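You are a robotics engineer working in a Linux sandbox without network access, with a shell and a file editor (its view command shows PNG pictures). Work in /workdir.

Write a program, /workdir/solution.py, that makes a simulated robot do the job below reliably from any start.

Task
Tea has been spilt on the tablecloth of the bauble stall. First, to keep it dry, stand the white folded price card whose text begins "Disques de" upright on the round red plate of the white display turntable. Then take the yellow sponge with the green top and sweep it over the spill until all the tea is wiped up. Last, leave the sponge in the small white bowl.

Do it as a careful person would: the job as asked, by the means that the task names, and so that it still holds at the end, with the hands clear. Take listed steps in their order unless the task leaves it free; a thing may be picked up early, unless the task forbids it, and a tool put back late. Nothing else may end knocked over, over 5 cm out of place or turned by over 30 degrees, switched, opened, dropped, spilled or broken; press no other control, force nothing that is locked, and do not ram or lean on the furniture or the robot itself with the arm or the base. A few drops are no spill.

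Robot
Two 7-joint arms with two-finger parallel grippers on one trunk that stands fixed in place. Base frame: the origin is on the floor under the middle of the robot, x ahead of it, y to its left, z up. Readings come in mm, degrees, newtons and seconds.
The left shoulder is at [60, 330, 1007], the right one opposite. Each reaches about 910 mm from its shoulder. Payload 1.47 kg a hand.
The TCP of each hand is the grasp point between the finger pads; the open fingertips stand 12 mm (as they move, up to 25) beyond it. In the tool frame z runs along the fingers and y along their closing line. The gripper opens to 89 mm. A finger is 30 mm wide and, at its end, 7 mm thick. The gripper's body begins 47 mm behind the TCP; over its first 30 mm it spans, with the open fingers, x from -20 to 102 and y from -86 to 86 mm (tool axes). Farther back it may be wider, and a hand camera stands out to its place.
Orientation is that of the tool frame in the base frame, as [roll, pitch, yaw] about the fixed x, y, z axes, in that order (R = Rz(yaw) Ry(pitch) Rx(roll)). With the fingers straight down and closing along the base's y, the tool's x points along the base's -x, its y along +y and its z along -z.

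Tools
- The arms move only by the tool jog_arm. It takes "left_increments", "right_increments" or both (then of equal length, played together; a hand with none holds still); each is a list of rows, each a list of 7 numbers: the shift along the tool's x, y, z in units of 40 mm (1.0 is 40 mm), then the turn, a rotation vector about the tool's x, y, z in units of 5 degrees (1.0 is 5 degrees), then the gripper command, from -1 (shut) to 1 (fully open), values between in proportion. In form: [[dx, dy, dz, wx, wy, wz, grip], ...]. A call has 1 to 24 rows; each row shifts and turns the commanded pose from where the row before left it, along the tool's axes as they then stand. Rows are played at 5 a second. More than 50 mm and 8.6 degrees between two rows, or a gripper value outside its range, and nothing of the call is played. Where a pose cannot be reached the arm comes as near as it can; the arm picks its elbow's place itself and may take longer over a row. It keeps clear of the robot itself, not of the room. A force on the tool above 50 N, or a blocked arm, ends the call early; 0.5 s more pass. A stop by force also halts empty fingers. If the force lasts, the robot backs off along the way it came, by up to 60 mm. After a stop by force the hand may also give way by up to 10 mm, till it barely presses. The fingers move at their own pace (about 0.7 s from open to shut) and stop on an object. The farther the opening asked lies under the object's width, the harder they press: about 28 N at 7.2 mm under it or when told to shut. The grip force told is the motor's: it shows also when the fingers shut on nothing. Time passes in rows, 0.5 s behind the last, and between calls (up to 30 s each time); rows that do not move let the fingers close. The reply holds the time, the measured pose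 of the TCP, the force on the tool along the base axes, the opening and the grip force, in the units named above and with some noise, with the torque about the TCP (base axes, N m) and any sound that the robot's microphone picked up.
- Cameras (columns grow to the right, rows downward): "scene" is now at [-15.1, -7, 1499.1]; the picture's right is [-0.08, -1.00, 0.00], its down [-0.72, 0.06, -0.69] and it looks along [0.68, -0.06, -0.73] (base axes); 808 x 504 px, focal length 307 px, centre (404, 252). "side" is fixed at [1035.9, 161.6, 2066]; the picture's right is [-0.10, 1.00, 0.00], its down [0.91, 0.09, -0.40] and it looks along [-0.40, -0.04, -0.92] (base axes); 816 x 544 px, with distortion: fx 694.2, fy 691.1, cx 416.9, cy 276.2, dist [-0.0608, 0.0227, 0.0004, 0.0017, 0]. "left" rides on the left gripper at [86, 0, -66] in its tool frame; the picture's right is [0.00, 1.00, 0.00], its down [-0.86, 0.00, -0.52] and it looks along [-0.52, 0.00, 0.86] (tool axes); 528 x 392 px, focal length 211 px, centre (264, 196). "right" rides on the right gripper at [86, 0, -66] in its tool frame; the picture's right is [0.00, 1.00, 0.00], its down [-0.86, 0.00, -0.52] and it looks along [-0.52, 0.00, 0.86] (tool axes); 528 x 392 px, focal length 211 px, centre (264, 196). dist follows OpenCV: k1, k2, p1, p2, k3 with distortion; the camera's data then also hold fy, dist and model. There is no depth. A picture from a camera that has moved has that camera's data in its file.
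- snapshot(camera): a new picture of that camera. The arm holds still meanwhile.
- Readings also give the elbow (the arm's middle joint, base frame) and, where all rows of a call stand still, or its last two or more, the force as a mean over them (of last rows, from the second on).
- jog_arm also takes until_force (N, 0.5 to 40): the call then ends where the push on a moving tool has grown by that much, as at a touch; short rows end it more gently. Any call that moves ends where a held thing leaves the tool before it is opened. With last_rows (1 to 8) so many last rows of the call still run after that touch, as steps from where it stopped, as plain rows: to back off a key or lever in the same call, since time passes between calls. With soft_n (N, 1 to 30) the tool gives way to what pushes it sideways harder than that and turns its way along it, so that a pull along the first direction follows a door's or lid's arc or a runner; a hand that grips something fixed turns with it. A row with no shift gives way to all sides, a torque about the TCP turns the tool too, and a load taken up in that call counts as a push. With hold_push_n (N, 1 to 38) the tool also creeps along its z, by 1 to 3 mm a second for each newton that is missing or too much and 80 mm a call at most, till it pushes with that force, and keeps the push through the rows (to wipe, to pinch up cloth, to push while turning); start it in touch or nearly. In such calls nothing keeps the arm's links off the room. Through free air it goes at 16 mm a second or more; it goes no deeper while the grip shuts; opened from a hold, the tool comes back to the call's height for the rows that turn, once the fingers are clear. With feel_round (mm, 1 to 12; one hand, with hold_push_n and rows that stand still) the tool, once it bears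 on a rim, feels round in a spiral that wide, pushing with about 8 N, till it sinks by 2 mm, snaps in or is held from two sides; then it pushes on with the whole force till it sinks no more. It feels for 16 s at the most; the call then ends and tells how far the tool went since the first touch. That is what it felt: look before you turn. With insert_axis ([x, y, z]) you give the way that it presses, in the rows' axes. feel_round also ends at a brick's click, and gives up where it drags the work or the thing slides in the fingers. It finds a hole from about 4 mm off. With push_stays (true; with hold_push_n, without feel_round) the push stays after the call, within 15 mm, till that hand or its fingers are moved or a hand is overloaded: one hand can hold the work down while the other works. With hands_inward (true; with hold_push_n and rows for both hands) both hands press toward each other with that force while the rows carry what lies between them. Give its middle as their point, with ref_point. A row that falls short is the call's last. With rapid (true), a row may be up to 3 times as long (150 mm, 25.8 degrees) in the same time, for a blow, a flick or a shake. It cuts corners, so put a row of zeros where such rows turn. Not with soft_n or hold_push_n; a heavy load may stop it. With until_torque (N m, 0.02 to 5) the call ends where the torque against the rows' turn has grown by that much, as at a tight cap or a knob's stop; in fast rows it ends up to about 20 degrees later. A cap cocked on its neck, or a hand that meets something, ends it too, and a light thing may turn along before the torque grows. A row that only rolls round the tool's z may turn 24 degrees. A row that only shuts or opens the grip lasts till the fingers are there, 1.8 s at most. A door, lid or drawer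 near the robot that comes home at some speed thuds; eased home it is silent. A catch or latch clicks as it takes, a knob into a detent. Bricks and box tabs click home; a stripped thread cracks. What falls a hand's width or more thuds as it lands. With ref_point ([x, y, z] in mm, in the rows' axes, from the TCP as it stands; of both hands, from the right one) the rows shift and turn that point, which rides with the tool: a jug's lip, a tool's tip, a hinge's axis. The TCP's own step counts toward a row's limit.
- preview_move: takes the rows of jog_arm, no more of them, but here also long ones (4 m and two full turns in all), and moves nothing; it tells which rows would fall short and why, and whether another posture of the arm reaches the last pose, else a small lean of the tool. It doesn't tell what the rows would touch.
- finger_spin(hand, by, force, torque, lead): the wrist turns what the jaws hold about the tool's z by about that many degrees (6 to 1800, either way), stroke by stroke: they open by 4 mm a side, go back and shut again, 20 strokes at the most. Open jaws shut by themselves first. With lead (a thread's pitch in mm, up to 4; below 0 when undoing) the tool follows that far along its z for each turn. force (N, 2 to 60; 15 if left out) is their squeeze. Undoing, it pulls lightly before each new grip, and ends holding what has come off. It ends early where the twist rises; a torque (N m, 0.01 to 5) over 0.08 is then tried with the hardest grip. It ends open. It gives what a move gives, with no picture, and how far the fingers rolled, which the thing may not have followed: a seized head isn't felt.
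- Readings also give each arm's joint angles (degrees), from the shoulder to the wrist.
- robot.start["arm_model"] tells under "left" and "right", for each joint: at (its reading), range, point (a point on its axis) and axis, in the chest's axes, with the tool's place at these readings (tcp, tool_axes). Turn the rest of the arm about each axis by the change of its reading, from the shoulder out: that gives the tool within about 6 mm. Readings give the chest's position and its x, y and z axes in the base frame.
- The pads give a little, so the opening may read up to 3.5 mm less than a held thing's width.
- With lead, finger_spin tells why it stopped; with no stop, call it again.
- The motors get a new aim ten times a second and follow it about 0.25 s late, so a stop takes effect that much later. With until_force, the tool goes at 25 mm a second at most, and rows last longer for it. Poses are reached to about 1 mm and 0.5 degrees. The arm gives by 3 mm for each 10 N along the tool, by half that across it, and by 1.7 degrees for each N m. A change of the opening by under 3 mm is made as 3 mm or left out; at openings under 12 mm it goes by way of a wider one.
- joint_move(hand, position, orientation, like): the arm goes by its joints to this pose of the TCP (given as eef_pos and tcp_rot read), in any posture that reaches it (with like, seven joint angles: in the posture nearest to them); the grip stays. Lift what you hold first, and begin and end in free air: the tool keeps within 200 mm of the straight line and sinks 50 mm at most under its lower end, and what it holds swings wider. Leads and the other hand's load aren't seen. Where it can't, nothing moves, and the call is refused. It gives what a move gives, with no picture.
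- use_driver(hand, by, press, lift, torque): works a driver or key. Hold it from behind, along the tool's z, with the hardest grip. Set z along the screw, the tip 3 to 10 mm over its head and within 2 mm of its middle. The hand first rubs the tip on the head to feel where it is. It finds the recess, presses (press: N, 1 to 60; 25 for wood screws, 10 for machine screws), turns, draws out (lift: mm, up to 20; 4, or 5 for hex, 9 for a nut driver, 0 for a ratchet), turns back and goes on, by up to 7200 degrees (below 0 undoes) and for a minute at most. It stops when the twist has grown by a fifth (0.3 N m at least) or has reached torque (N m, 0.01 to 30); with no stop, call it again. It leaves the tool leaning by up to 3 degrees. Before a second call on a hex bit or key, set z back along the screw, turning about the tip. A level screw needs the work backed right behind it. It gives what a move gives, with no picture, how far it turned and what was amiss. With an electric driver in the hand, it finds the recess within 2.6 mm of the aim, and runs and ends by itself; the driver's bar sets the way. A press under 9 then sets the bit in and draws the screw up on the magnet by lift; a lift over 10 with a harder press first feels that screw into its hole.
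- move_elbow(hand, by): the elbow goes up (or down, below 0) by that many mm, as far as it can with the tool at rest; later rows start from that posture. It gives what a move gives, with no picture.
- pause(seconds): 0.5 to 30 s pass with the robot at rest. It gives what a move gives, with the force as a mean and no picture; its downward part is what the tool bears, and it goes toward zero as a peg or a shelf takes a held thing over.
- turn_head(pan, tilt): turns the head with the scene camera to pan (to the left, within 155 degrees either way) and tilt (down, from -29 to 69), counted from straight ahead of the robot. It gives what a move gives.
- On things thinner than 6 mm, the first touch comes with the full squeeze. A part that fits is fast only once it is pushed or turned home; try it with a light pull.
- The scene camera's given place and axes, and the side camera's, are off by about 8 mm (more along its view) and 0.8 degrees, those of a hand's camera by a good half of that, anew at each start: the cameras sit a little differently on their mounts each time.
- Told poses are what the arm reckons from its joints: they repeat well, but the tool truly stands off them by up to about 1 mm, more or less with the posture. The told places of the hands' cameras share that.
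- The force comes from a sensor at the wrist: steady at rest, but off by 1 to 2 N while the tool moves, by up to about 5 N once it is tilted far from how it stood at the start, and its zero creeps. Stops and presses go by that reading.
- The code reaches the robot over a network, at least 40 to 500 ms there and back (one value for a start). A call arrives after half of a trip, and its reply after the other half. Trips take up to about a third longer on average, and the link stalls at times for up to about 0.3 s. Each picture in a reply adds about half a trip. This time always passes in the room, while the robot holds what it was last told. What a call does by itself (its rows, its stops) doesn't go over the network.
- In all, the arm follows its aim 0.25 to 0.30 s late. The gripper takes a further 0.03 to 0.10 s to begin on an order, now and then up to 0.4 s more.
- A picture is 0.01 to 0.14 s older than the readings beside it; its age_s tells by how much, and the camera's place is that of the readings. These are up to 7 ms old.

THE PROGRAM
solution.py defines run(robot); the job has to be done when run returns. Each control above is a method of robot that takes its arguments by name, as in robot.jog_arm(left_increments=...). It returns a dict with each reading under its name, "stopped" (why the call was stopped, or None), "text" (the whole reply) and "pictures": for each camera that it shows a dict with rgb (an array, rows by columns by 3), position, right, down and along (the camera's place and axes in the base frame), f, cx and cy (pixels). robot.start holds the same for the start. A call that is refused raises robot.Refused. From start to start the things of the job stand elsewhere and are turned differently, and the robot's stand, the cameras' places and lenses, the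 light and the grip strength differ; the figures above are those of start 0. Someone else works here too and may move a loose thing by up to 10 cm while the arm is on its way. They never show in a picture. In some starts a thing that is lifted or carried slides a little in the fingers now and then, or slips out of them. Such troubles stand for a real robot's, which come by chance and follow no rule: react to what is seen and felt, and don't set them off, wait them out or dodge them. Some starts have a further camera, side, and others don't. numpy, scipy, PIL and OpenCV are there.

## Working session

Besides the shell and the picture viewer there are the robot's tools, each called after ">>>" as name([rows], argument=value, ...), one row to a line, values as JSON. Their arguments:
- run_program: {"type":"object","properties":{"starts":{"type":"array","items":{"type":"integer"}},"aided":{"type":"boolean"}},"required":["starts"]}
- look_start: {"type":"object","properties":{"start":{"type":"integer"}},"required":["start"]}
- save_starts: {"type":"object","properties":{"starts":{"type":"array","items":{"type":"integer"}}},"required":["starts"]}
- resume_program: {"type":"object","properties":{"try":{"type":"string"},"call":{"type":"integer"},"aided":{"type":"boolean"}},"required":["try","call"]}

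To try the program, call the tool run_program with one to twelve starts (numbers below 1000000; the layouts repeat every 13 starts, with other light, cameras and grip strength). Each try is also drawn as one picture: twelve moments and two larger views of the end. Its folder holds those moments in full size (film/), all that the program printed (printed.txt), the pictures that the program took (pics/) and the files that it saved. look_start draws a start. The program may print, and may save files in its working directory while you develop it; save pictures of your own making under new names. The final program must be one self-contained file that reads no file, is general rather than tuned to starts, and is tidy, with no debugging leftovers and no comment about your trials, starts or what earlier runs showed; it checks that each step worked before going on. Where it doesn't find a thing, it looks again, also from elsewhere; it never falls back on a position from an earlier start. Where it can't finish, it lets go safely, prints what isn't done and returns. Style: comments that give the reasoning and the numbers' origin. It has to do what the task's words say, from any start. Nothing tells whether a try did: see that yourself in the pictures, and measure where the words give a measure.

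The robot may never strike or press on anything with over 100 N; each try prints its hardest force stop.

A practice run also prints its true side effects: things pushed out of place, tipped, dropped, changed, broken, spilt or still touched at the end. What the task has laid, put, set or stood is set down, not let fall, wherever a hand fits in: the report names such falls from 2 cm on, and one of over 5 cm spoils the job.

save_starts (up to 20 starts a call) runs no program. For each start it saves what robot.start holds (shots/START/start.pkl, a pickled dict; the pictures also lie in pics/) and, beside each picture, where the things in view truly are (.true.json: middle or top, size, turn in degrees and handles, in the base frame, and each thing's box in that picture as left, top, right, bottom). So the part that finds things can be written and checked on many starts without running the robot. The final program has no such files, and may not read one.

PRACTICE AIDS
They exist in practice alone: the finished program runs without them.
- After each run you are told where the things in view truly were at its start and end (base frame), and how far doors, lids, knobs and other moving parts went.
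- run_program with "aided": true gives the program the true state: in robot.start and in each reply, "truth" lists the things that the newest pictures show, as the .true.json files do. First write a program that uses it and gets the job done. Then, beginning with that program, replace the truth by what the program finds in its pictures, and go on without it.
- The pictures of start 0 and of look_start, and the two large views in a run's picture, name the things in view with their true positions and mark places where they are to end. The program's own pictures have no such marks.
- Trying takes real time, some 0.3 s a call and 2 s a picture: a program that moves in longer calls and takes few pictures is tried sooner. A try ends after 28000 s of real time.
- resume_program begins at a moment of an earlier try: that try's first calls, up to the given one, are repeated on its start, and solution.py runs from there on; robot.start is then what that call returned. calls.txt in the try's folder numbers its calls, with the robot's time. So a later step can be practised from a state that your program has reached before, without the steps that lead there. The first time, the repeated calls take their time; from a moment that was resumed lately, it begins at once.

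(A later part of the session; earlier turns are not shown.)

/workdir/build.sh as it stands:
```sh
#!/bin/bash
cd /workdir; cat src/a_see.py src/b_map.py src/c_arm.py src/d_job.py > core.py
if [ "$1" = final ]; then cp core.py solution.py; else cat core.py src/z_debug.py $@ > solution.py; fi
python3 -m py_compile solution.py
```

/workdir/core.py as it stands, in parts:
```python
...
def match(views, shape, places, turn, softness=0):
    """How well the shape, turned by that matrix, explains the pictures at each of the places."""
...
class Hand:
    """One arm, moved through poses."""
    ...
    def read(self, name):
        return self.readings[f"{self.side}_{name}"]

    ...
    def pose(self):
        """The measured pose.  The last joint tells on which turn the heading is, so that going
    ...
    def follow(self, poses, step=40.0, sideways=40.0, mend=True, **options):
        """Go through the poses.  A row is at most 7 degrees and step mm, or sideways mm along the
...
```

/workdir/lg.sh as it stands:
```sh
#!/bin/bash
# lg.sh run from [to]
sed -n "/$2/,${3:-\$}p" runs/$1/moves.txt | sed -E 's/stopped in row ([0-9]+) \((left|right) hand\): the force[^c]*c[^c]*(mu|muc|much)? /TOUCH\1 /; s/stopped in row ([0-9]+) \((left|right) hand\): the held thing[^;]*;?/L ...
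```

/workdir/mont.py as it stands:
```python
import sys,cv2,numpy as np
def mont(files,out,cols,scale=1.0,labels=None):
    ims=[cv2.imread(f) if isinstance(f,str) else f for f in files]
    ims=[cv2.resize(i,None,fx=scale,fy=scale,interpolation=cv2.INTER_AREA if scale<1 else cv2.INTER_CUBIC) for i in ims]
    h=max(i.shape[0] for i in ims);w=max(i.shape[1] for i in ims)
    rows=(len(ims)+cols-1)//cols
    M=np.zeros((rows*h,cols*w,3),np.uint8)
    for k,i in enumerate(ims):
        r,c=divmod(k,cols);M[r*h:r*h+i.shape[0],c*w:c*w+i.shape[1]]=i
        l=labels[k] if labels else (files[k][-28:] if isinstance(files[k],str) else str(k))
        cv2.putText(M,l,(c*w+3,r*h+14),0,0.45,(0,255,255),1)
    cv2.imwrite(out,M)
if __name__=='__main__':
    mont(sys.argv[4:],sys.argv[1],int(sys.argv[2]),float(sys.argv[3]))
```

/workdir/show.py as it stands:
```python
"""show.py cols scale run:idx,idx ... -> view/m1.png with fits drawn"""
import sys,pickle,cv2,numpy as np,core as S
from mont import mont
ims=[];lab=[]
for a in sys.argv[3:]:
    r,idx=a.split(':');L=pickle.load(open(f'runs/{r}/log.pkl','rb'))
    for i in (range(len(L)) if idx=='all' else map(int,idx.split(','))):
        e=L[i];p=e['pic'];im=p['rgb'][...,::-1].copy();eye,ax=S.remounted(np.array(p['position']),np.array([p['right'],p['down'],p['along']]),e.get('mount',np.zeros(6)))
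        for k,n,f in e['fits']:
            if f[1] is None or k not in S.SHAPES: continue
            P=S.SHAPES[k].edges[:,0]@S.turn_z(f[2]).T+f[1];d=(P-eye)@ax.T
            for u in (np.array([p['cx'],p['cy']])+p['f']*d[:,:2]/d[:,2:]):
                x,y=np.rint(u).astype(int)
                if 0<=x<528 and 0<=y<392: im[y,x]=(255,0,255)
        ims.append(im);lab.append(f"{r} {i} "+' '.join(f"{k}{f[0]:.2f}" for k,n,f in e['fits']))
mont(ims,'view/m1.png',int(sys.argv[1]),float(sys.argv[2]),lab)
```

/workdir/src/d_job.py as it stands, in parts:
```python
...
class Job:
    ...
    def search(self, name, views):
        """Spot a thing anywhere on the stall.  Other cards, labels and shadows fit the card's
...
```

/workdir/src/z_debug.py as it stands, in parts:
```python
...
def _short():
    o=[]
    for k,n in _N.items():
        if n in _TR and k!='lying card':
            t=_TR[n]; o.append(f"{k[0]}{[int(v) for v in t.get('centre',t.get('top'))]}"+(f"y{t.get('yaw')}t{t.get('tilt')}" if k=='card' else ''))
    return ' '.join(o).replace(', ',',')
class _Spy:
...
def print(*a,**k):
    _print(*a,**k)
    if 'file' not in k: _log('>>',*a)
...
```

>>> run_program(starts=[52,58,59,60], aided=true)

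```text
start 52: the program ran to its end; ended at 302 s after 165 calls; force stops 0; side effects: none; picture: runs/036_start52/film.png
truly, at the start (base frame, mm): christmas disc price card middle [600.0, -243.0, 787.0], turned -159.0 degrees; turntable top [621.0, 458.0, 796.0], turned -103.0 degrees; sponge middle [730.0, 152.0, 766.0]; weighing bowl middle [565.0, 11.0, 774.0], turned -149.0 degrees; bauble middle [741.0, -97.0, 814.0], turned -27.0 degrees; acrylic disc middle [644.0, -337.0, 751.0], turned -52.0 degrees; bauble cap middle [757.0, -65.0, 823.0], turned -27.0 degrees; bauble middle [753.0, -273.0, 790.0], turned -33.0 degrees; acrylic disc middle [567.0, -403.0, 751.0], turned -60.0 degrees; bauble middle [770.0, -203.0, 787.0], turned -32.0 degrees; bauble cap middle [773.0, -243.0, 797.0], turned -33.0 degrees; bauble cap middle [788.0, -173.0, 794.0], turned -32.0 degrees; turntable plate middle [621.0, 458.0, 792.0], turned to 0.0 degrees (shut 0.0, open 360.0); turntable switch middle [543.0, 483.0, 767.0], slid to 0.0 (shut 0.0, open 14.0); display turntable middle [621.0, 458.0, 768.0], turned -103.0 degrees; bauble cap middle [776.0, -323.0, 795.0], turned -36.0 degrees
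truly, at the end (base frame, mm): christmas disc price card middle [624.0, 458.0, 833.0], turned 100.0 degrees; turntable top [621.0, 458.0, 796.0], turned -103.0 degrees; sponge middle [576.0, 4.0, 799.0]; weighing bowl middle [565.0, 11.0, 774.0], turned -150.0 degrees; wooden peg middle [463.0, -463.0, 746.0], turned -90.0 degrees; turntable switch middle [543.0, 483.0, 767.0], slid to 0.0 (shut 0.0, open 14.0); eighteen euro price card middle [535.0, -598.0, 753.0], turned -86.0 degrees; bauble cap middle [643.0, -630.0, 830.0], turned -56.0 degrees; turntable plate middle [621.0, 458.0, 792.0], turned to 0.1 degrees (shut 0.0, open 360.0); bauble middle [629.0, -622.0, 797.0], turned -56.0 degrees; acrylic disc middle [600.0, -506.0, 751.0], turned -70.0 degrees; display turntable middle [621.0, 458.0, 768.0], turned -103.0 degrees; acrylic disc middle [567.0, -403.0, 751.0], turned -60.0 degrees; speckled card stand middle [639.0, -610.0, 761.0], turned -89.0 degrees; bauble cap middle [642.0, -745.0, 831.0], turned -64.0 degrees; bauble middle [630.0, -739.0, 797.0], turned -64.0 degrees
truly, parts that move: turntable plate turns from 0 (shut) to 360 (open) degrees: 0 at the start, 0 to 0.1 on the way, 0.1 at the end; turntable switch slides from 0 (shut) to 14 (open) mm: 0 at the start, 0 to 0 on the way, 0 at the end; cash box key turns from 0 (shut) to 90 (open) degrees: 0 at the start, 0 to 0 on the way, 0 at the end
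Done.

start 58: the program ran to its end; ended at 435 s after 195 calls; force stops 0; side effects: none; picture: runs/036_start58/film.png
truly, at the start (base frame, mm): christmas disc price card middle [464.0, -216.0, 787.0], turned 70.0 degrees; turntable top [567.0, 522.0, 796.0], turned -43.0 degrees; sponge middle [506.0, 37.0, 766.0]; weighing bowl middle [516.0, 170.0, 774.0], turned -91.0 degrees; acrylic disc middle [594.0, -287.0, 751.0], turned -52.0 degrees; bauble middle [691.0, -47.0, 814.0], turned -27.0 degrees; acrylic disc middle [517.0, -353.0, 751.0], turned -60.0 degrees; bauble cap middle [707.0, -15.0, 823.0], turned -27.0 degrees; bauble middle [703.0, -223.0, 790.0], turned -33.0 degrees; bauble middle [720.0, -153.0, 787.0], turned -32.0 degrees; bauble cap middle [723.0, -193.0, 797.0], turned -33.0 degrees; bauble cap middle [738.0, -123.0, 794.0], turned -32.0 degrees; wooden peg middle [413.0, -413.0, 746.0], turned -90.0 degrees; bauble middle [704.0, -303.0, 789.0], turned -36.0 degrees; bauble cap middle [726.0, -273.0, 795.0], turned -36.0 degrees; turntable switch middle [506.0, 467.0, 767.0], slid to 0.0 (shut 0.0, open 14.0)
truly, at the end (base frame, mm): christmas disc price card middle [573.0, 517.0, 833.0], turned 120.0 degrees; turntable top [567.0, 522.0, 796.0], turned -43.0 degrees; sponge middle [524.0, 180.0, 799.0]; weighing bowl middle [516.0, 170.0, 774.0], turned -91.0 degrees; bauble cap middle [593.0, -580.0, 830.0], turned -56.0 degrees; turntable plate middle [567.0, 522.0, 792.0], turned to 0.2 degrees (shut 0.0, open 360.0); turntable switch middle [506.0, 467.0, 767.0], slid to 0.0 (shut 0.0, open 14.0); eighteen euro price card middle [485.0, -548.0, 753.0], turned -86.0 degrees; bauble middle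 [579.0, -572.0, 797.0], turned -56.0 degrees; display turntable middle [567.0, 522.0, 768.0], turned -43.0 degrees; wooden peg middle [413.0, -413.0, 746.0], turned -90.0 degrees; bauble cap middle [592.0, -695.0, 831.0], turned -64.0 degrees; acrylic disc middle [550.0, -456.0, 751.0], turned -70.0 degrees; speckled card stand middle [589.0, -560.0, 761.0], turned -89.0 degrees; bauble middle [580.0, -689.0, 797.0], turned -64.0 degrees; acrylic disc middle [517.0, -353.0, 751.0], turned -60.0 degrees
truly, parts that move: turntable switch slides from 0 (shut) to 14 (open) mm: 0 at the start, 0 to 0 on the way, 0 at the end; turntable plate turns from 0 (shut) to 360 (open) degrees: 0 at the start, 0 to 0.4 on the way, 0.2 at the end; cash box key turns from 0 (shut) to 90 (open) degrees: 0 at the start, 0 to 0 on the way, 0 at the end
Looking again: stopped in row 9 (left hand): the held thing left the tool; the commanded pose is now the measu
Looking again: stopped in row 4 (left hand): the held thing left the tool; the commanded pose is now the measu
Done.

start 59: the program ran to its end; ended at 1127 s after 465 calls; force stops 1, the hardest at 404 N; side effects: card left tipped; card left was dropped, not set down; sponge was laid on the spill, not wiped over it; picture: runs/036_start59/film.png
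truly, at the start (base frame, mm): christmas disc price card middle [554.0, -313.0, 787.0], turned 74.0 degrees; turntable top [632.0, 407.0, 796.0], turned -145.0 degrees; sponge middle [621.0, -41.0, 766.0]; weighing bowl middle [555.0, 166.0, 774.0], turned -93.0 degrees; bauble middle [741.0, -147.0, 814.0], turned -27.0 degrees; acrylic disc middle [644.0, -387.0, 751.0], turned -52.0 degrees; bauble cap middle [757.0, -115.0, 823.0], turned -27.0 degrees; bauble middle [753.0, -323.0, 790.0], turned -33.0 degrees; bauble middle [770.0, -253.0, 787.0], turned -32.0 degrees; bauble cap middle [773.0, -293.0, 797.0], turned -33.0 degrees; acrylic disc middle [567.0, -453.0, 751.0], turned -60.0 degrees; bauble cap middle [788.0, -223.0, 794.0], turned -32.0 degrees; bauble cap middle [776.0, -373.0, 795.0], turned -36.0 degrees; bauble middle [754.0, -403.0, 789.0], turned -36.0 degrees; bauble middle [818.0, -297.0, 787.0], turned -87.0 degrees; bauble middle [749.0, -30.0, 786.0], turned -25.0 degrees
truly, at the end (base frame, mm): christmas disc price card middle [1196.0, -302.0, 814.0], turned -103.0 degrees; turntable top [632.0, 407.0, 796.0], turned -145.0 degrees; sponge middle [621.0, -41.0, 766.0]; weighing bowl middle [555.0, 166.0, 774.0], turned -93.0 degrees; wooden peg middle [463.0, -513.0, 746.0], turned -90.0 degrees; turntable switch middle [591.0, 478.0, 767.0], slid to 0.0 (shut 0.0, open 14.0); eighteen euro price card middle [535.0, -648.0, 753.0], turned -86.0 degrees; acrylic disc middle [567.0, -453.0, 751.0], turned -60.0 degrees; acrylic disc middle [600.0, -556.0, 751.0], turned -70.0 degrees; bauble cap middle [643.0, -680.0, 830.0], turned -56.0 degrees; turntable plate middle [632.0, 407.0, 792.0], turned to 0.0 degrees (shut 0.0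, open 360.0); bauble middle [629.0, -672.0, 797.0], turned -56.0 degrees; display turntable middle [632.0, 407.0, 768.0], turned -145.0 degrees; speckled card stand middle [639.0, -660.0, 761.0], turned -89.0 degrees; acrylic disc middle [669.0, -491.0, 751.0], turned -62.0 degrees; acrylic disc middle [644.0, -387.0, 751.0], turned -52.0 degrees
truly, parts that move: turntable switch slides from 0 (shut) to 14 (open) mm: 0 at the start, 0 to 0 on the way, 0 at the end; turntable plate turns from 0 (shut) to 360 (open) degrees: 0 at the start, 0 to 0 on the way, 0 at the end; cash box lid turns from 0 (shut) to 105 (open) degrees: -0 at the start, -0 to -0 on the way, -0 at the end; cash box key turns from 0 (shut) to 90 (open) degrees: 0 at the start, 0 to 0 on the way, 0 at the end; card reader enter key slides from 0 (shut) to 2 (open) mm: -0 at the start, -0 to -0 on the way, -0 at the end; card reader clear key slides from 0 (shut) to 2 (open) mm: -0 at the start, -0 to -0 on the way, -0 at the end; card reader double zero key slides from 0 (shut) to 2 (open) mm: -0 at the start, -0 to -0 on the way, -0 at the end; card reader cancel key slides from 0 (shut) to 2 (open) mm: -0 at the start, -0 to -0 on the way, -0 at the end
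Looking again: stopped in row 4 (right hand): the force on the tool passed its limit at 404 N (the readings ar
Looking again: the left arm fell short
Looking again: the left arm fell short
Looking again: the left arm fell short
Looking again: the left arm fell short
Looking again: the left arm fell short
Looking again: the left arm fell short
Looking again: the left arm fell short
Looking again: the left arm fell short
Looking again: the left arm fell short
Looking again: the left arm fell short
Looking again: the left arm fell short
Looking again: the left arm fell short
Looking again: the left arm fell short
Looking again: the left arm fell short
Looking again: the left arm fell short
Looking again: the left arm fell short
Looking again: the left arm fell short
Looking again: the left arm fell short
Looking again: the left arm fell short
Looking again: the left arm fell short
Looking again: the left arm fell short
Looking again: the left arm fell short
Looking again: the left arm fell short
Looking again: the left arm fell short
Stopped: too many mishaps with the card.  Not done: stand the card on the turntable; wipe up the tea; leave the sponge in the bowl; see that the card still stands.

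start 60: the program ran to its end; ended at 299 s after 146 calls; force stops 0; side effects: none; picture: runs/036_start60/film.png
truly, at the start (base frame, mm): christmas disc price card middle [558.0, -283.0, 787.0], turned 97.0 degrees; turntable top [633.0, 445.0, 796.0], turned -21.0 degrees; sponge middle [704.0, 25.0, 766.0]; weighing bowl middle [610.0, 150.0, 774.0], turned -90.0 degrees; turntable switch middle [598.0, 371.0, 767.0], slid to 0.0 (shut 0.0, open 14.0); turntable plate middle [633.0, 445.0, 792.0], turned to 0.0 degrees (shut 0.0, open 360.0); display turntable middle [633.0, 445.0, 768.0], turned -21.0 degrees; acrylic disc middle [617.0, -403.0, 751.0], turned -60.0 degrees; acrylic disc middle [694.0, -337.0, 751.0], turned -52.0 degrees; wooden peg middle [513.0, -463.0, 746.0], turned -90.0 degrees; bauble middle [791.0, -97.0, 814.0], turned -27.0 degrees
truly, at the end (base frame, mm): christmas disc price card middle [633.0, 445.0, 833.0], turned 109.0 degrees; turntable top [633.0, 445.0, 796.0], turned -20.0 degrees; sponge middle [620.0, 158.0, 800.0]; weighing bowl middle [610.0, 150.0, 774.0], turned -90.0 degrees; wooden peg middle [513.0, -463.0, 746.0], turned -90.0 degrees; eighteen euro price card middle [585.0, -598.0, 753.0], turned -86.0 degrees; turntable plate middle [633.0, 445.0, 792.0], turned to 0.3 degrees (shut 0.0, open 360.0); display turntable middle [633.0, 445.0, 768.0], turned -21.0 degrees; turntable switch middle [598.0, 371.0, 767.0], slid to 0.0 (shut 0.0, open 14.0); bauble cap middle [693.0, -630.0, 830.0], turned -56.0 degrees; bauble middle [679.0, -622.0, 797.0], turned -56.0 degrees; acrylic disc middle [650.0, -506.0, 751.0], turned -70.0 degrees; acrylic disc middle [617.0, -403.0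, 751.0], turned -60.0 degrees; speckled card stand middle [689.0, -610.0, 761.0], turned -89.0 degrees; bauble cap middle [692.0, -745.0, 831.0], turned -64.0 degrees; bauble middle [680.0, -739.0, 797.0], turned -64.0 degrees
truly, parts that move: turntable switch slides from 0 (shut) to 14 (open) mm: 0 at the start, 0 to 0 on the way, 0 at the end; turntable plate turns from 0 (shut) to 360 (open) degrees: 0 at the start, 0 to 0.3 on the way, 0.3 at the end; cash box key turns from 0 (shut) to 90 (open) degrees: 0 at the start, 0 to 0 on the way, 0 at the end
Done.
```

```bash
cd /workdir && grep 'tea left' runs/036*/moves.txt | sed 's/runs.036_//; s/.moves.txt:>> tea left//' | tr '\n' ';'; echo; ./lg.sh 036_start59 'plan card' '/fell short/' | grep -v 'mounting' | cut -c1-170 | head -48
```

```text
start52 423;start52 0;start52 0;start58 435;start58 0;start58 0;start60 438;start60 0;start60 0;
   plan card right [ 554. -312.  813.   74.    0.] [ 540. -280.  813.  -40.    0.]
45 t84.4 r 1  [573,-345,915] [179,0,2] [0,-0,-0] 62.1 0.1 q [31,13,-35,111,9,57,-10]  
46 t87.5 r 12  [554,-312,868] [179,0,74] [0,-0,-0] 62.1 0.1 q [29,13,-28,119,8,48,-78]  
47 snap right pic 16 c[554,-313,787]y74.0t0 s[621,-41,766] b[555,166,774]
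   fit card 1 0.80 [ 554.5 -312.   750. ] 73.8 err [0.5 1. ] -0.2 0.1s
48 t89.0 r 1  [554,-311,857] [-179,0,73] [0,0,0] 62.1 0.0 q [29,14,-28,120,9,47,-78]  
49 t91.5 r 8 {4} [555,-311,812] [179,0,73] [0,0,0] 62.1 0.1 q [27,19,-25,122,12,40,-80]  
50 t95.3 r 13  [554,-312,812] [179,-0,73] [0,0,0] 18.0 7.9 q [27,19,-25,122,12,40,-80]  c[554,-313,788]y73.0t0 s[621,-41,766] b[555,166,774]
51 t96.5 r 2  [554,-312,827] [179,-0,73] [0,0,0] 18.0 7.7 q [27,17,-26,121,11,42,-79]  c[554,-313,803]y73.0t0 s[621,-41,766] b[555,166,774]
52 t97.9 r 19  [598,-306,875] [174,-4,57] [-2,-0,-5] 34.5 0.3 q [29,16,-28,115,12,43,-63] TOUCH4
>> Looking again: stopped in row 4 (right hand): the force on the tool passed its limit at 404 N (the readings ar
53 pause {'seconds': 0.5}
54 pause {'seconds': 0.7}
55 t102.0 r 3  [601,-307,879] [174,-5,57] [0,-0,0] 62.3 0.1 q [29,16,-28,116,12,42,-63]  
56 t103.2 r 2  [602,-306,915] [179,-4,57] [0,0,0] 62.3 0.1 q [26,16,-27,108,13,55,-64]  
57 t105.7 r 9  [518,-393,918] [-179,-31,2] [-0,-0,-0] 62.3 0.0 q [15,-12,-24,151,7,9,-18]  
58 snap right pic 17 c[1196,-302,814]y-103.0t115 s[621,-41,766] b[555,166,774]
59 t108.1 r 5  [514,-223,920] [-179,-30,2] [-0,-0,0] 62.3 0.0 q [2,-11,10,149,-14,12,24]  
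60 snap right pic 18 c[1196,-302,814]y-103.0t115 s[621,-41,766] b[555,166,774]
   fit card 2 0.45 [ 712.5 -440.   750. ] 145.2 err [-483.5 -138. ] 68.2 0.6s
61 t110.8 r 4  [586,-311,947] [-179,-4,2] [0,0,0] 62.3 0.1 q [1,8,0,111,0,55,0]  
62 snap right pic 19 c[1196,-302,814]y-103.0t115 s[621,-41,766] b[555,166,774]
63 t114.1 r 9  [472,-331,916] [179,-35,52] [-0,-0,-0] 62.3 0.1 q [8,-15,-19,148,44,38,-97]  
64 snap right pic 20 c[1196,-302,814]y-103.0t115 s[621,-41,766] b[555,166,774]
   fit card 4 0.45 [ 716.  -438.5  750. ] 138.5 err [-480.  -136] 61.5 1.3s
   tumbled 0.55 [ 711.  -493.5  792] [0.74 0.66 0.12] c[1196,-302,814]y-103.0t115 s[62 38 s
65 t145.7 r 3  [472,-331,1030] [-179,-35,52] [0,-0,-0] 62.3 0.0 q [5,-25,-17,139,30,53,-79]  
66 t148.8 r 12  [409,-529,1030] [-179,0,-20] [0,0,0] 62.3 0.1 q [-25,-14,-3,121,0,72,-8]  
67 t150.3 joint_move right [-4, -15, -22, 121, -6, 73, -4] None
68 t153.1 l 10  [488,167,988] [179,-31,-20] [0,0,0] 88.7 0.0 q [19,-21,1,147,1,22,0]  
69 snap left pic 21 c[1196,-302,814]y-103.0t115 s[621,-41,766] b[555,166,774]
70 t155.6 l 7  [485,411,990] [179,-31,10] [-0,0,0] 88.7 0.1 q [-3,-27,-7,151,-7,24,5]  
71 snap left pic 22 c[1196,-302,814]y-103.0t115 s[621,-41,766] b[555,166,774]
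72 t157.1 l 1  [484,409,1028] [-179,-31,10] [-0,0,0] 88.7 0.0 q [-3,-30,-6,147,-6,31,5]  
73 t158.8 l 5  [409,530,1030] [179,-0,20] [-0,0,0] 88.7 0.0 q [-9,-15,-18,121,-4,73,-5]  
74 t159.9 joint_move left [-5, -16, -21, 121, -5, 73, -4] None
75 t162.9 r 11  [493,-108,989] [179,-31,27] [0,-0,0] 62.3 0.0 q [22,-15,5,142,3,21,-2]  
76 snap right pic 23 c[1196,-302,814]y-103.0t115 s[621,-41,766] b[555,166,774]
77 t166.2 r 6  [483,-338,988] [-179,-31,-1] [-0,-0,0] 62.3 0.0 q [2,-29,-3,153,-3,24,2]  
78 snap right pic 24 c[1196,-302,814]y-103.0t115 s[621,-41,766] b[555,166,774]
   fit card 4 0.53 [796.5 423.  750. ] 62.5 err [-399.5  725. ] -14.5 4.5s
   fit card 4 0.51 [ 598. -541.  750.] 176.0 err [-598. -239.] -81.0 4.3s
79 t177.4 r 9  [520,-625,891] [-180,-9,-21] [0,-0,0] 62.3 0.1 q [-11,14,-23,116,11,41,-19]  
80 snap right pic 25 c[1196,-302,814]y-103.0t115 s[621,-41,766] b[555,166,774]
81 t179.0 r 1  [519,-624,915] [179,-9,-21] [-0,-0,0] 62.3 0.0 q [-10,12,-23,114,9,45,-18]  
82 t182.0 r 7  [567,-416,869] [179,-30,-21] [-0,-0,0] 62.3 0.1 q [3,5,-15,140,-36,5,44]  
83 snap right pic 26 c[1196,-302,814]y-103.0t115 s[621,-41,766] b[555,166,774]
   fit card 2 0.43 [ 716.5 -506.5  750. ] 1.8 err [-479.5 -204] -75.2 0.3s
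```

```bash
cd /workdir && ls runs/036_start59 runs/036_start59/film | tr '\n' ' '; echo; grep -n '^52 ' runs/036_start59/moves.txt; sed -n '50,54p' runs/036_start59/calls.txt | cut -c1-400; echo; echo "grip after closing on the card, all runs:"; grep -h ' 13  \[' runs/03[0-6]*/moves.txt | awk '$8<25 && $9>1 {print $8"/"$9}' | tr '\n' ' '; python3 show.py 3 0.8 036_start59:16,17,19
```

```text
runs/036_start59: calls.txt film film.png log.pkl moves.txt pics printed.txt solution.py  runs/036_start59/film: 00_0s.png 01_27s.png 02_65s.png 03_98s.png 04_156s.png 05_200s.png 06_304s.png 07_434s.png 08_547s.png 09_703s.png 10_995s.png 11_1127s.png 
78:52 t97.9 r 19  [598.3,-306.9,875.8] [174.9,-4.2,57.3] [-2.2,-0.3,-5.3] 34.5 0.3 q [29,16,-28,115,12,43,-63] stopped in row 4 (right hand): the force on the tool passed its limit  c[1184,-291,838]y-124.0t120 s[621,-41,766] b[555,166,774] p[632,407,796]
50 95.3 s jog_arm
51 96.5 s jog_arm
52 97.9 s jog_arm
53 99.1 s pause
54 100.5 s pause

grip after closing on the card, all runs:
17.8/6.2 17.8/6.5 18.5/7.9 17.8/6.6 18.2/5.7 18.2/4.4 18.2/4.4 17.9/4.9 18.2/5.9 17.5/6.3 18.0/5.5 18.0/7.2 18.8/5.8 18.4/5.9 18.8/5.8 18.0/5.5 18.8/6.2 17.6/5.0 17.6/6.6 17.9/6.3 17.9/6.2 18.4/4.2 18.2/6.6 17.9/7.5 18.0/5.9 17.9/6.4 17.9/6.2 18.0/4.6 18.0/6.0 18.0/5.9 18.0/5.9 18.5/7.8 17.9/7.2 18.0/5.6 18.4/5.4 17.9/6.0 17.9/7.3 17.9/6.6 18.0/5.2 18.4/5.8 17.6/5.2 18.0/5.8 18.2/6.7 17.5/5.0 18.5/7.5 18.5/7.5 17.9/6.0 17.9/6.9 18.0/6.2 18.4/7.4 18.0/5.8 18.0/5.5 18.0/7.1 17.5/5.4 17.5/5.8 18.0/7.9 18.4/6.6 
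```

View /workdir/view/m1.png

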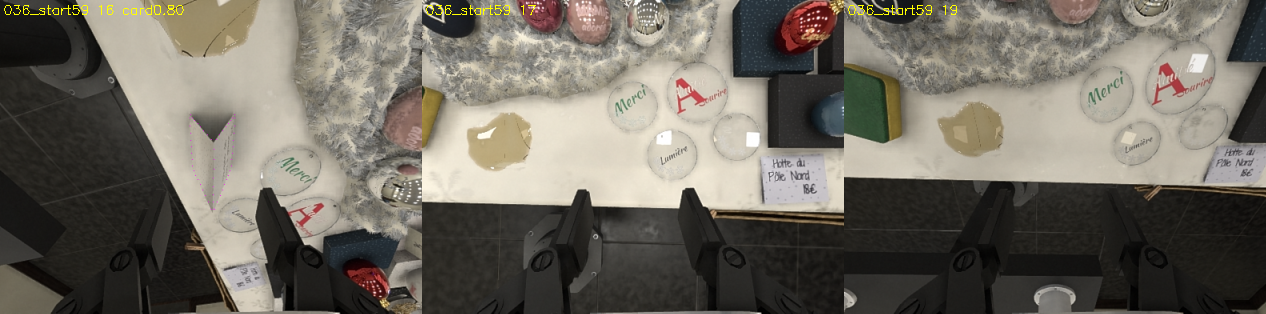

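```bash
cd /workdir && cat > exp_boom.py <<'E'

def run(robot):
    r=_Spy(robot); h=Hand(r,'right'); h.opening=16.0; p=h.pose()
    for k in range(3):
        for q in (np.array([540,-280,p[2],-40,0.]),p):
            s=h.follow([q],step=30,sideways=7)
            print(k,h.readings['t'],h.read('opening'),h.read('grasp_force'),(s or '')[:90],_short()[:30])
            if s: return
E
./build.sh exp_boom.py
```

```text
(no output)
```

>>> resume_program(try="036_start59", call=51, aided=true)

```text
start 59: the program ran to its end; ended at 98 s after 1 calls; force stops 0; side effects: sponge was laid on the spill, not wiped over it; picture: runs/037_start59/film.png
truly, at the start (base frame, mm): christmas disc price card middle [554.0, -313.0, 787.0], turned 74.0 degrees; turntable top [632.0, 407.0, 796.0], turned -145.0 degrees; sponge middle [621.0, -41.0, 766.0]; weighing bowl middle [555.0, 166.0, 774.0], turned -93.0 degrees; bauble middle [741.0, -147.0, 814.0], turned -27.0 degrees; acrylic disc middle [644.0, -387.0, 751.0], turned -52.0 degrees; bauble cap middle [757.0, -115.0, 823.0], turned -27.0 degrees; bauble middle [753.0, -323.0, 790.0], turned -33.0 degrees; bauble middle [770.0, -253.0, 787.0], turned -32.0 degrees; bauble cap middle [773.0, -293.0, 797.0], turned -33.0 degrees; acrylic disc middle [567.0, -453.0, 751.0], turned -60.0 degrees; bauble cap middle [788.0, -223.0, 794.0], turned -32.0 degrees; bauble cap middle [776.0, -373.0, 795.0], turned -36.0 degrees; bauble middle [754.0, -403.0, 789.0], turned -36.0 degrees; bauble middle [818.0, -297.0, 787.0], turned -87.0 degrees; bauble middle [749.0, -30.0, 786.0], turned -25.0 degrees
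truly, at the end (base frame, mm): christmas disc price card middle [547.0, -308.0, 787.0], turned 47.0 degrees; turntable top [632.0, 407.0, 796.0], turned -145.0 degrees; sponge middle [621.0, -41.0, 766.0]; weighing bowl middle [555.0, 166.0, 774.0], turned -93.0 degrees; acrylic disc middle [644.0, -387.0, 751.0], turned -52.0 degrees; acrylic disc middle [567.0, -453.0, 751.0], turned -60.0 degrees; bauble middle [753.0, -323.0, 790.0], turned -33.0 degrees; bauble cap middle [773.0, -293.0, 797.0], turned -33.0 degrees; bauble middle [770.0, -253.0, 787.0], turned -32.0 degrees; bauble middle [754.0, -403.0, 789.0], turned -36.0 degrees; acrylic disc middle [669.0, -491.0, 751.0], turned -62.0 degrees; bauble cap middle [776.0, -373.0, 795.0], turned -36.0 degrees; wooden peg middle [463.0, -513.0, 746.0], turned -90.0 degrees; bauble middle [741.0, -147.0, 814.0], turned -27.0 degrees; bauble cap middle [788.0, -223.0, 794.0], turned -32.0 degrees; acrylic disc middle [600.0, -556.0, 751.0], turned -70.0 degrees
truly, parts that move: turntable switch slides from 0 (shut) to 14 (open) mm: 0 at the start, 0 to 0 on the way, 0 at the end; turntable plate turns from 0 (shut) to 360 (open) degrees: 0 at the start, 0 to 0 on the way, 0 at the end
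0 97.9 15.7 0.4 stopped in row 5 (right hand): the held thing left the tool; the commanded pose is now the c[547,-308,787]y48.0t0 s[621,-
```

```bash
cd /workdir && cat > slips.py <<'E'
import re,glob,sys,numpy as np
for d in sorted(glob.glob('runs/*')):
    if d[5:8]<sys.argv[1]: continue
    try: L=open(d+'/moves.txt').read().split('\n')
    except: continue
    prev=None
    for l in L:
        m=re.match(r'(\d+) t([\d.]+) (.) (\d+) (\{.*\})? ?(\[\S+\]) (\[\S+\]) (\[\S+\]) (\S+) (\S+) q (\S+) (.*)',l)
        if not m: continue
        c=re.search(r'c\[(\d+),(-?\d+),(\d+)\]y(\S+?)t(\d+)',l)
        if ('left the' in l or 'passed its limit' in l) and prev and c:
            p=np.array(eval(m[6])); r=eval(m[7]); row=re.search(r'row (\d+)',l)[1]
            print(d[5:8],d[14:],'#'+m[1],'row',row+'/'+m[4],'tcp z',int(p[2]),'lean',int(-r[1]),'hand yaw',int(r[2]),'card z',c[3],'yaw',c[4],'tilt',c[5],'off',int(np.hypot(int(c[1])-p[0],int(c[2])-p[1])),'F',int(np.linalg.norm(eval(m[8]))),'o',m[9])
        prev=m
E
python3 slips.py 018
```

```text
020 18 #50 row 14/24 tcp z 832 lean 40 hand yaw 21 card z 787 yaw 0.0 tilt 0 off 3 F 0 o 16.0
020 18 #66 row 22/24 tcp z 864 lean 39 hand yaw 65 card z 810 yaw 78.0 tilt 20 off 33 F 0 o 15.6
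020 19 #55 row 11/24 tcp z 833 lean 35 hand yaw -110 card z 787 yaw 90.0 tilt 0 off 59 F 0 o 14.7
020 19 #75 row 8/24 tcp z 861 lean 4 hand yaw -119 card z 787 yaw 71.0 tilt 0 off 91 F 0 o 14.4
020 19 #91 row 24/24 tcp z 875 lean 0 hand yaw -79 card z 833 yaw 102.0 tilt 0 off 6 F 0 o 14.7
022 18 #54 row 4/24 tcp z 832 lean 39 hand yaw -50 card z 787 yaw -60.0 tilt 0 off 21 F 0 o 16.0
022 18 #70 row 6/24 tcp z 841 lean 40 hand yaw -25 card z 787 yaw -39.0 tilt 0 off 4 F 0 o 15.6
022 18 #90 row 9/9 tcp z 878 lean 35 hand yaw -40 card z 787 yaw -108.0 tilt 90 off 117 F 0 o 16.0
022 20 #67 row 2/2 tcp z 831 lean 29 hand yaw -39 card z 795 yaw -40.0 tilt 1 off 0 F 1 o 16.4
022 22 #55 row 7/24 tcp z 831 lean 25 hand yaw -90 card z 787 yaw -101.0 tilt 0 off 73 F 0 o 15.5
028 24 #95 row 1/15 tcp z 876 lean 0 hand yaw -4 card z 787 yaw -11.0 tilt 0 off 3 F 0 o 15.3
028 24 #181 row 18/21 tcp z 873 lean 0 hand yaw -63 card z 787 yaw 110.0 tilt 0 off 65 F 0 o 15.3
028 24 #278 row 10/13 tcp z 823 lean 9 hand yaw 4 card z 787 yaw 6.0 tilt 0 off 7 F 0 o 18.9
028 24 #342 row 7/18 tcp z 833 lean 21 hand yaw 74 card z 799 yaw 74.0 tilt 66 off 14 F 0 o 15.9
028 24 #412 row 1/1 tcp z 874 lean 0 hand yaw 61 card z 833 yaw 57.0 tilt 0 off 0 F 0 o 15.9
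028 26 #66 row 11/14 tcp z 878 lean 25 hand yaw -80 card z 787 yaw 99.0 tilt 0 off 90 F 0 o 14.8
028 26 #100 row 3/3 tcp z 827 lean 0 hand yaw 0 card z 787 yaw -1.0 tilt 0 off 1 F 0 o 15.2
028 26 #155 row 18/19 tcp z 873 lean 0 hand yaw 80 card z 762 yaw 11.0 tilt 109 off 132 F 0 o 14.8
028 26 #847 row 4/4 tcp z 864 lean 0 hand yaw 0 card z 787 yaw 0.0 tilt 0 off 1 F 1 o 15.2
028 26 #862 row 12/16 tcp z 874 lean 0 hand yaw 75 card z 787 yaw 58.0 tilt 0 off 8 F 1 o 15.2
028 26 #877 row 8/8 tcp z 874 lean 0 hand yaw 80 card z 833 yaw 82.0 tilt 0 off 51 F 2 o 16.0
028 26 #912 row 1/14 tcp z 827 lean 0 hand yaw 0 card z 787 yaw 0.0 tilt 0 off 2 F 1 o 14.8
028 26 #928 row 11/17 tcp z 874 lean 0 hand yaw 66 card z 787 yaw 49.0 tilt 0 off 13 F 1 o 14.8
028 26 #967 row 5/17 tcp z 874 lean 0 hand yaw 79 card z 833 yaw 84.0 tilt 0 off 65 F 2 o 15.2
028 26 #1015 row 17/21 tcp z 867 lean 62 hand yaw -29 card z 787 yaw 137.0 tilt 0 off 14 F 2 o 15.2
028 26 #1030 row 19/22 tcp z 874 lean 0 hand yaw 80 card z 787 yaw -108.0 tilt 0 off 28 F 1 o 16.0
029 27 #168 row 6/8 tcp z 876 lean 15 hand yaw -20 card z 787 yaw 15.0 tilt 0 off 59 F 0 o 14.8
029 27 #208 row 16/24 tcp z 875 lean 0 hand yaw -52 card z 833 yaw -50.0 tilt 0 off 8 F 0 o 14.8
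029 27 #234 row 5/17 tcp z 860 lean 0 hand yaw -9 card z 787 yaw 8.0 tilt 0 off 4 F 0 o 14.8
029 27 #274 row 3/3 tcp z 852 lean 0 hand yaw 20 card z 787 yaw 19.0 tilt 0 off 1 F 0 o 15.9
029 27 #316 row 24/24 tcp z 832 lean 62 hand yaw 26 card z 787 yaw -154.0 tilt 0 off 16 F 1 o 14.8
029 28 #117 row 3/15 tcp z 873 lean 0 hand yaw 89 card z 833 yaw -88.0 tilt 0 off 21 F 0 o 14.7
029 28 #138 row 7/19 tcp z 860 lean 0 hand yaw 76 card z 787 yaw -101.0 tilt 0 off 31 F 0 o 14.7
029 28 #275 row 12/12 tcp z 874 lean 0 hand yaw 79 card z 833 yaw -101.0 tilt 0 off 8 F 0 o 15.6
030 29 #84 row 9/10 tcp z 873 lean 0 hand yaw 79 card z 800 yaw 61.0 tilt 30 off 80 F 1 o 14.7
030 29 #114 row 11/13 tcp z 849 lean 3 hand yaw 64 card z 787 yaw 80.0 tilt 0 off 17 F 0 o 14.7
030 31 #52 row 22/24 tcp z 833 lean 39 hand yaw 77 card z 787 yaw 66.0 tilt 0 off 4 F 0 o 15.6
030 31 #70 row 14/24 tcp z 864 lean 40 hand yaw 73 card z 787 yaw 84.0 tilt 0 off 35 F 0 o 15.6
030 31 #92 row 17/18 tcp z 877 lean 25 hand yaw -49 card z 787 yaw 139.0 tilt 0 off 64 F 0 o 15.2
030 34 #67 row 20/24 tcp z 864 lean 40 hand yaw -45 card z 787 yaw 120.0 tilt 0 off 3 F 0 o 15.2
030 34 #82 row 5/24 tcp z 862 lean 4 hand yaw -90 card z 787 yaw 102.0 tilt 0 off 9 F 0 o 17.6
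030 34 #97 row 13/24 tcp z 850 lean 5 hand yaw -107 card z 803 yaw 71.0 tilt 33 off 14 F 0 o 15.2
031 35 #66 row 15/24 tcp z 830 lean 19 hand yaw -97 card z 787 yaw -116.0 tilt 0 off 39 F 0 o 15.2
031 37 #54 row 19/24 tcp z 854 lean 30 hand yaw -104 card z 787 yaw 65.0 tilt 0 off 63 F 0 o 15.1
031 41 #54 row 20/24 tcp z 872 lean 14 hand yaw -70 card z 787 yaw -79.0 tilt 0 off 44 F 0 o 15.4
031 49 #54 row 9/24 tcp z 832 lean 35 hand yaw -91 card z 787 yaw -86.0 tilt 0 off 50 F 0 o 15.6
031 49 #87 row 3/24 tcp z 832 lean 20 hand yaw -91 card z 787 yaw -88.0 tilt 0 off 1 F 0 o 15.2
031 49 #108 row 23/24 tcp z 854 lean 25 hand yaw -79 card z 787 yaw -82.0 tilt 0 off 54 F 0 o 15.2
031 49 #123 row 10/10 tcp z 873 lean 0 hand yaw -59 card z 833 yaw -60.0 tilt 0 off 11 F 0 o 15.6
033 37 #55 row 5/24 tcp z 856 lean 29 hand yaw -69 card z 787 yaw 122.0 tilt 0 off 38 F 0 o 16.1
033 38 #57 row 18/24 tcp z 869 lean 34 hand yaw 4 card z 787 yaw 176.0 tilt 0 off 4 F 0 o 15.1
033 41 #55 row 10/10 tcp z 877 lean 15 hand yaw -80 card z 833 yaw -83.0 tilt 0 off 47 F 0 o 15.4
033 41 #69 row 2/2 tcp z 874 lean 0 hand yaw -83 card z 833 yaw -83.0 tilt 0 off 1 F 0 o 15.4
035 53 #67 row 12/24 tcp z 831 lean 15 hand yaw -110 card z 787 yaw -101.0 tilt 0 off 90 F 0 o 15.8
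035 56 #54 row 16/24 tcp z 832 lean 24 hand yaw -102 card z 787 yaw -92.0 tilt 0 off 7 F 0 o 14.8
035 56 #75 row 16/24 tcp z 836 lean 25 hand yaw -110 card z 804 yaw -110.0 tilt 0 off 0 F 0 o 16.8
035 56 #103 row 12/16 tcp z 874 lean 14 hand yaw -60 card z 787 yaw -59.0 tilt 0 off 48 F 0 o 15.1
035 57 #53 row 8/24 tcp z 833 lean 40 hand yaw -21 card z 787 yaw -39.0 tilt 0 off 6 F 2 o 14.8
036 58 #54 row 9/24 tcp z 830 lean 15 hand yaw -95 card z 787 yaw 89.0 tilt 0 off 52 F 0 o 14.4
036 58 #75 row 4/24 tcp z 829 lean 10 hand yaw -101 card z 787 yaw 82.0 tilt 0 off 31 F 0 o 14.9
036 59 #52 row 4/19 tcp z 875 lean 4 hand yaw 57 card z 838 yaw -124.0 tilt 120 off 585 F 5 o 34.5
```

```bash
cd /workdir && grep -n 'fell short' runs/036_start59/moves.txt | head -3; n=$(grep -n 'fell short' runs/036_start59/moves.txt | head -1 | cut -d: -f1); sed -n "$((n-9)),$((n+22))p" runs/036_start59/moves.txt | grep -v mounting | sed -E 's/ c\[.*//; s/\.[0-9]([],])/\1/g' | cut -c1-130
```

```text
149:>> Looking again: the left arm fell short
162:>> Looking again: the left arm fell short
175:>> Looking again: the left arm fell short
92 t231.5 l 1  [531,170,915] [179,0,-23] [-0,0,0] 88.7 0.0 q [30,8,-12,115,2,56,-6]  
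93 t233.6 l 7  [778,278,919] [-179,-31,2] [-0,-0,0] 88.7 0.1 q [21,34,-20,91,13,24,0]  
94 snap left pic 29
95 t236.7 l 5  [775,444,918] [179,-30,2] [-0,0,0] 88.7 0.0 q [1,35,-13,88,22,28,-22]  
96 snap left pic 30
97 t240.0 l 11  [835,437,925] [-180,-23,-31] [-0,0,0] 88.7 0.0 q [-12,68,0,24,15,71,-46]  
98 t240.9 l 6  [834,436,925] [180,-23,-32] [-0,0,0] 88.7 0.0 q [-13,67,4,26,12,70,-46]  
>> Looking again: the left arm fell short
99 pause {'seconds': 0.5}
100 t243.9 l 3  [834,436,925] [180,-23,-32] [-0,0,0] 62.1 0.1 q [-13,67,4,26,12,70,-46]  
101 t244.8 l 1  [834,436,925] [180,-23,-32] [-0,0,0] 62.1 0.1 q [-13,67,4,26,12,70,-46]  
102 t246.9 l 6  [753,346,917] [179,-33,7] [0,0,0] 62.1 0.1 q [9,28,-11,102,1,17,7]  
103 snap left pic 31
104 t250.0 l 5  [745,514,921] [179,-27,7] [-0,0,-0] 62.1 0.1 q [-13,32,-3,91,10,29,-15]  
105 snap left pic 32
   fit card 2 0.56 [708.5 350.5 750. ] 30.0 err [-487.5  652] -47.0 0.4s
106 t253.7 l 11  [809,508,927] [-179,-20,-30] [-0,0,0] 62.1 0.0 q [-19,66,8,25,7,73,-48]  
107 t255.0 l 6  [808,507,927] [-179,-20,-30] [-0,0,-0] 62.1 0.1 q [-19,65,8,27,7,73,-48]  
>> Looking again: the left arm fell short
108 pause {'seconds': 0.5}
109 t257.5 l 3  [808,507,928] [-179,-20,-30] [-0,0,0] 62.1 0.2 q [-19,65,8,27,7,73,-48]  
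110 t258.6 l 1  [807,507,927] [179,-20,-30] [-0,0,0] 62.1 0.0 q [-19,66,8,25,7,74,-48]  
111 t260.8 l 7  [731,416,917] [-179,-34,13] [-0,0,-0] 62.1 0.0 q [5,25,-13,107,2,12,6]  
112 snap left pic 33
113 t263.1 l 5  [717,578,922] [179,-25,13] [0,0,0] 62.1 0.1 q [-17,31,-5,90,11,33,-16]  
114 snap left pic 34
```

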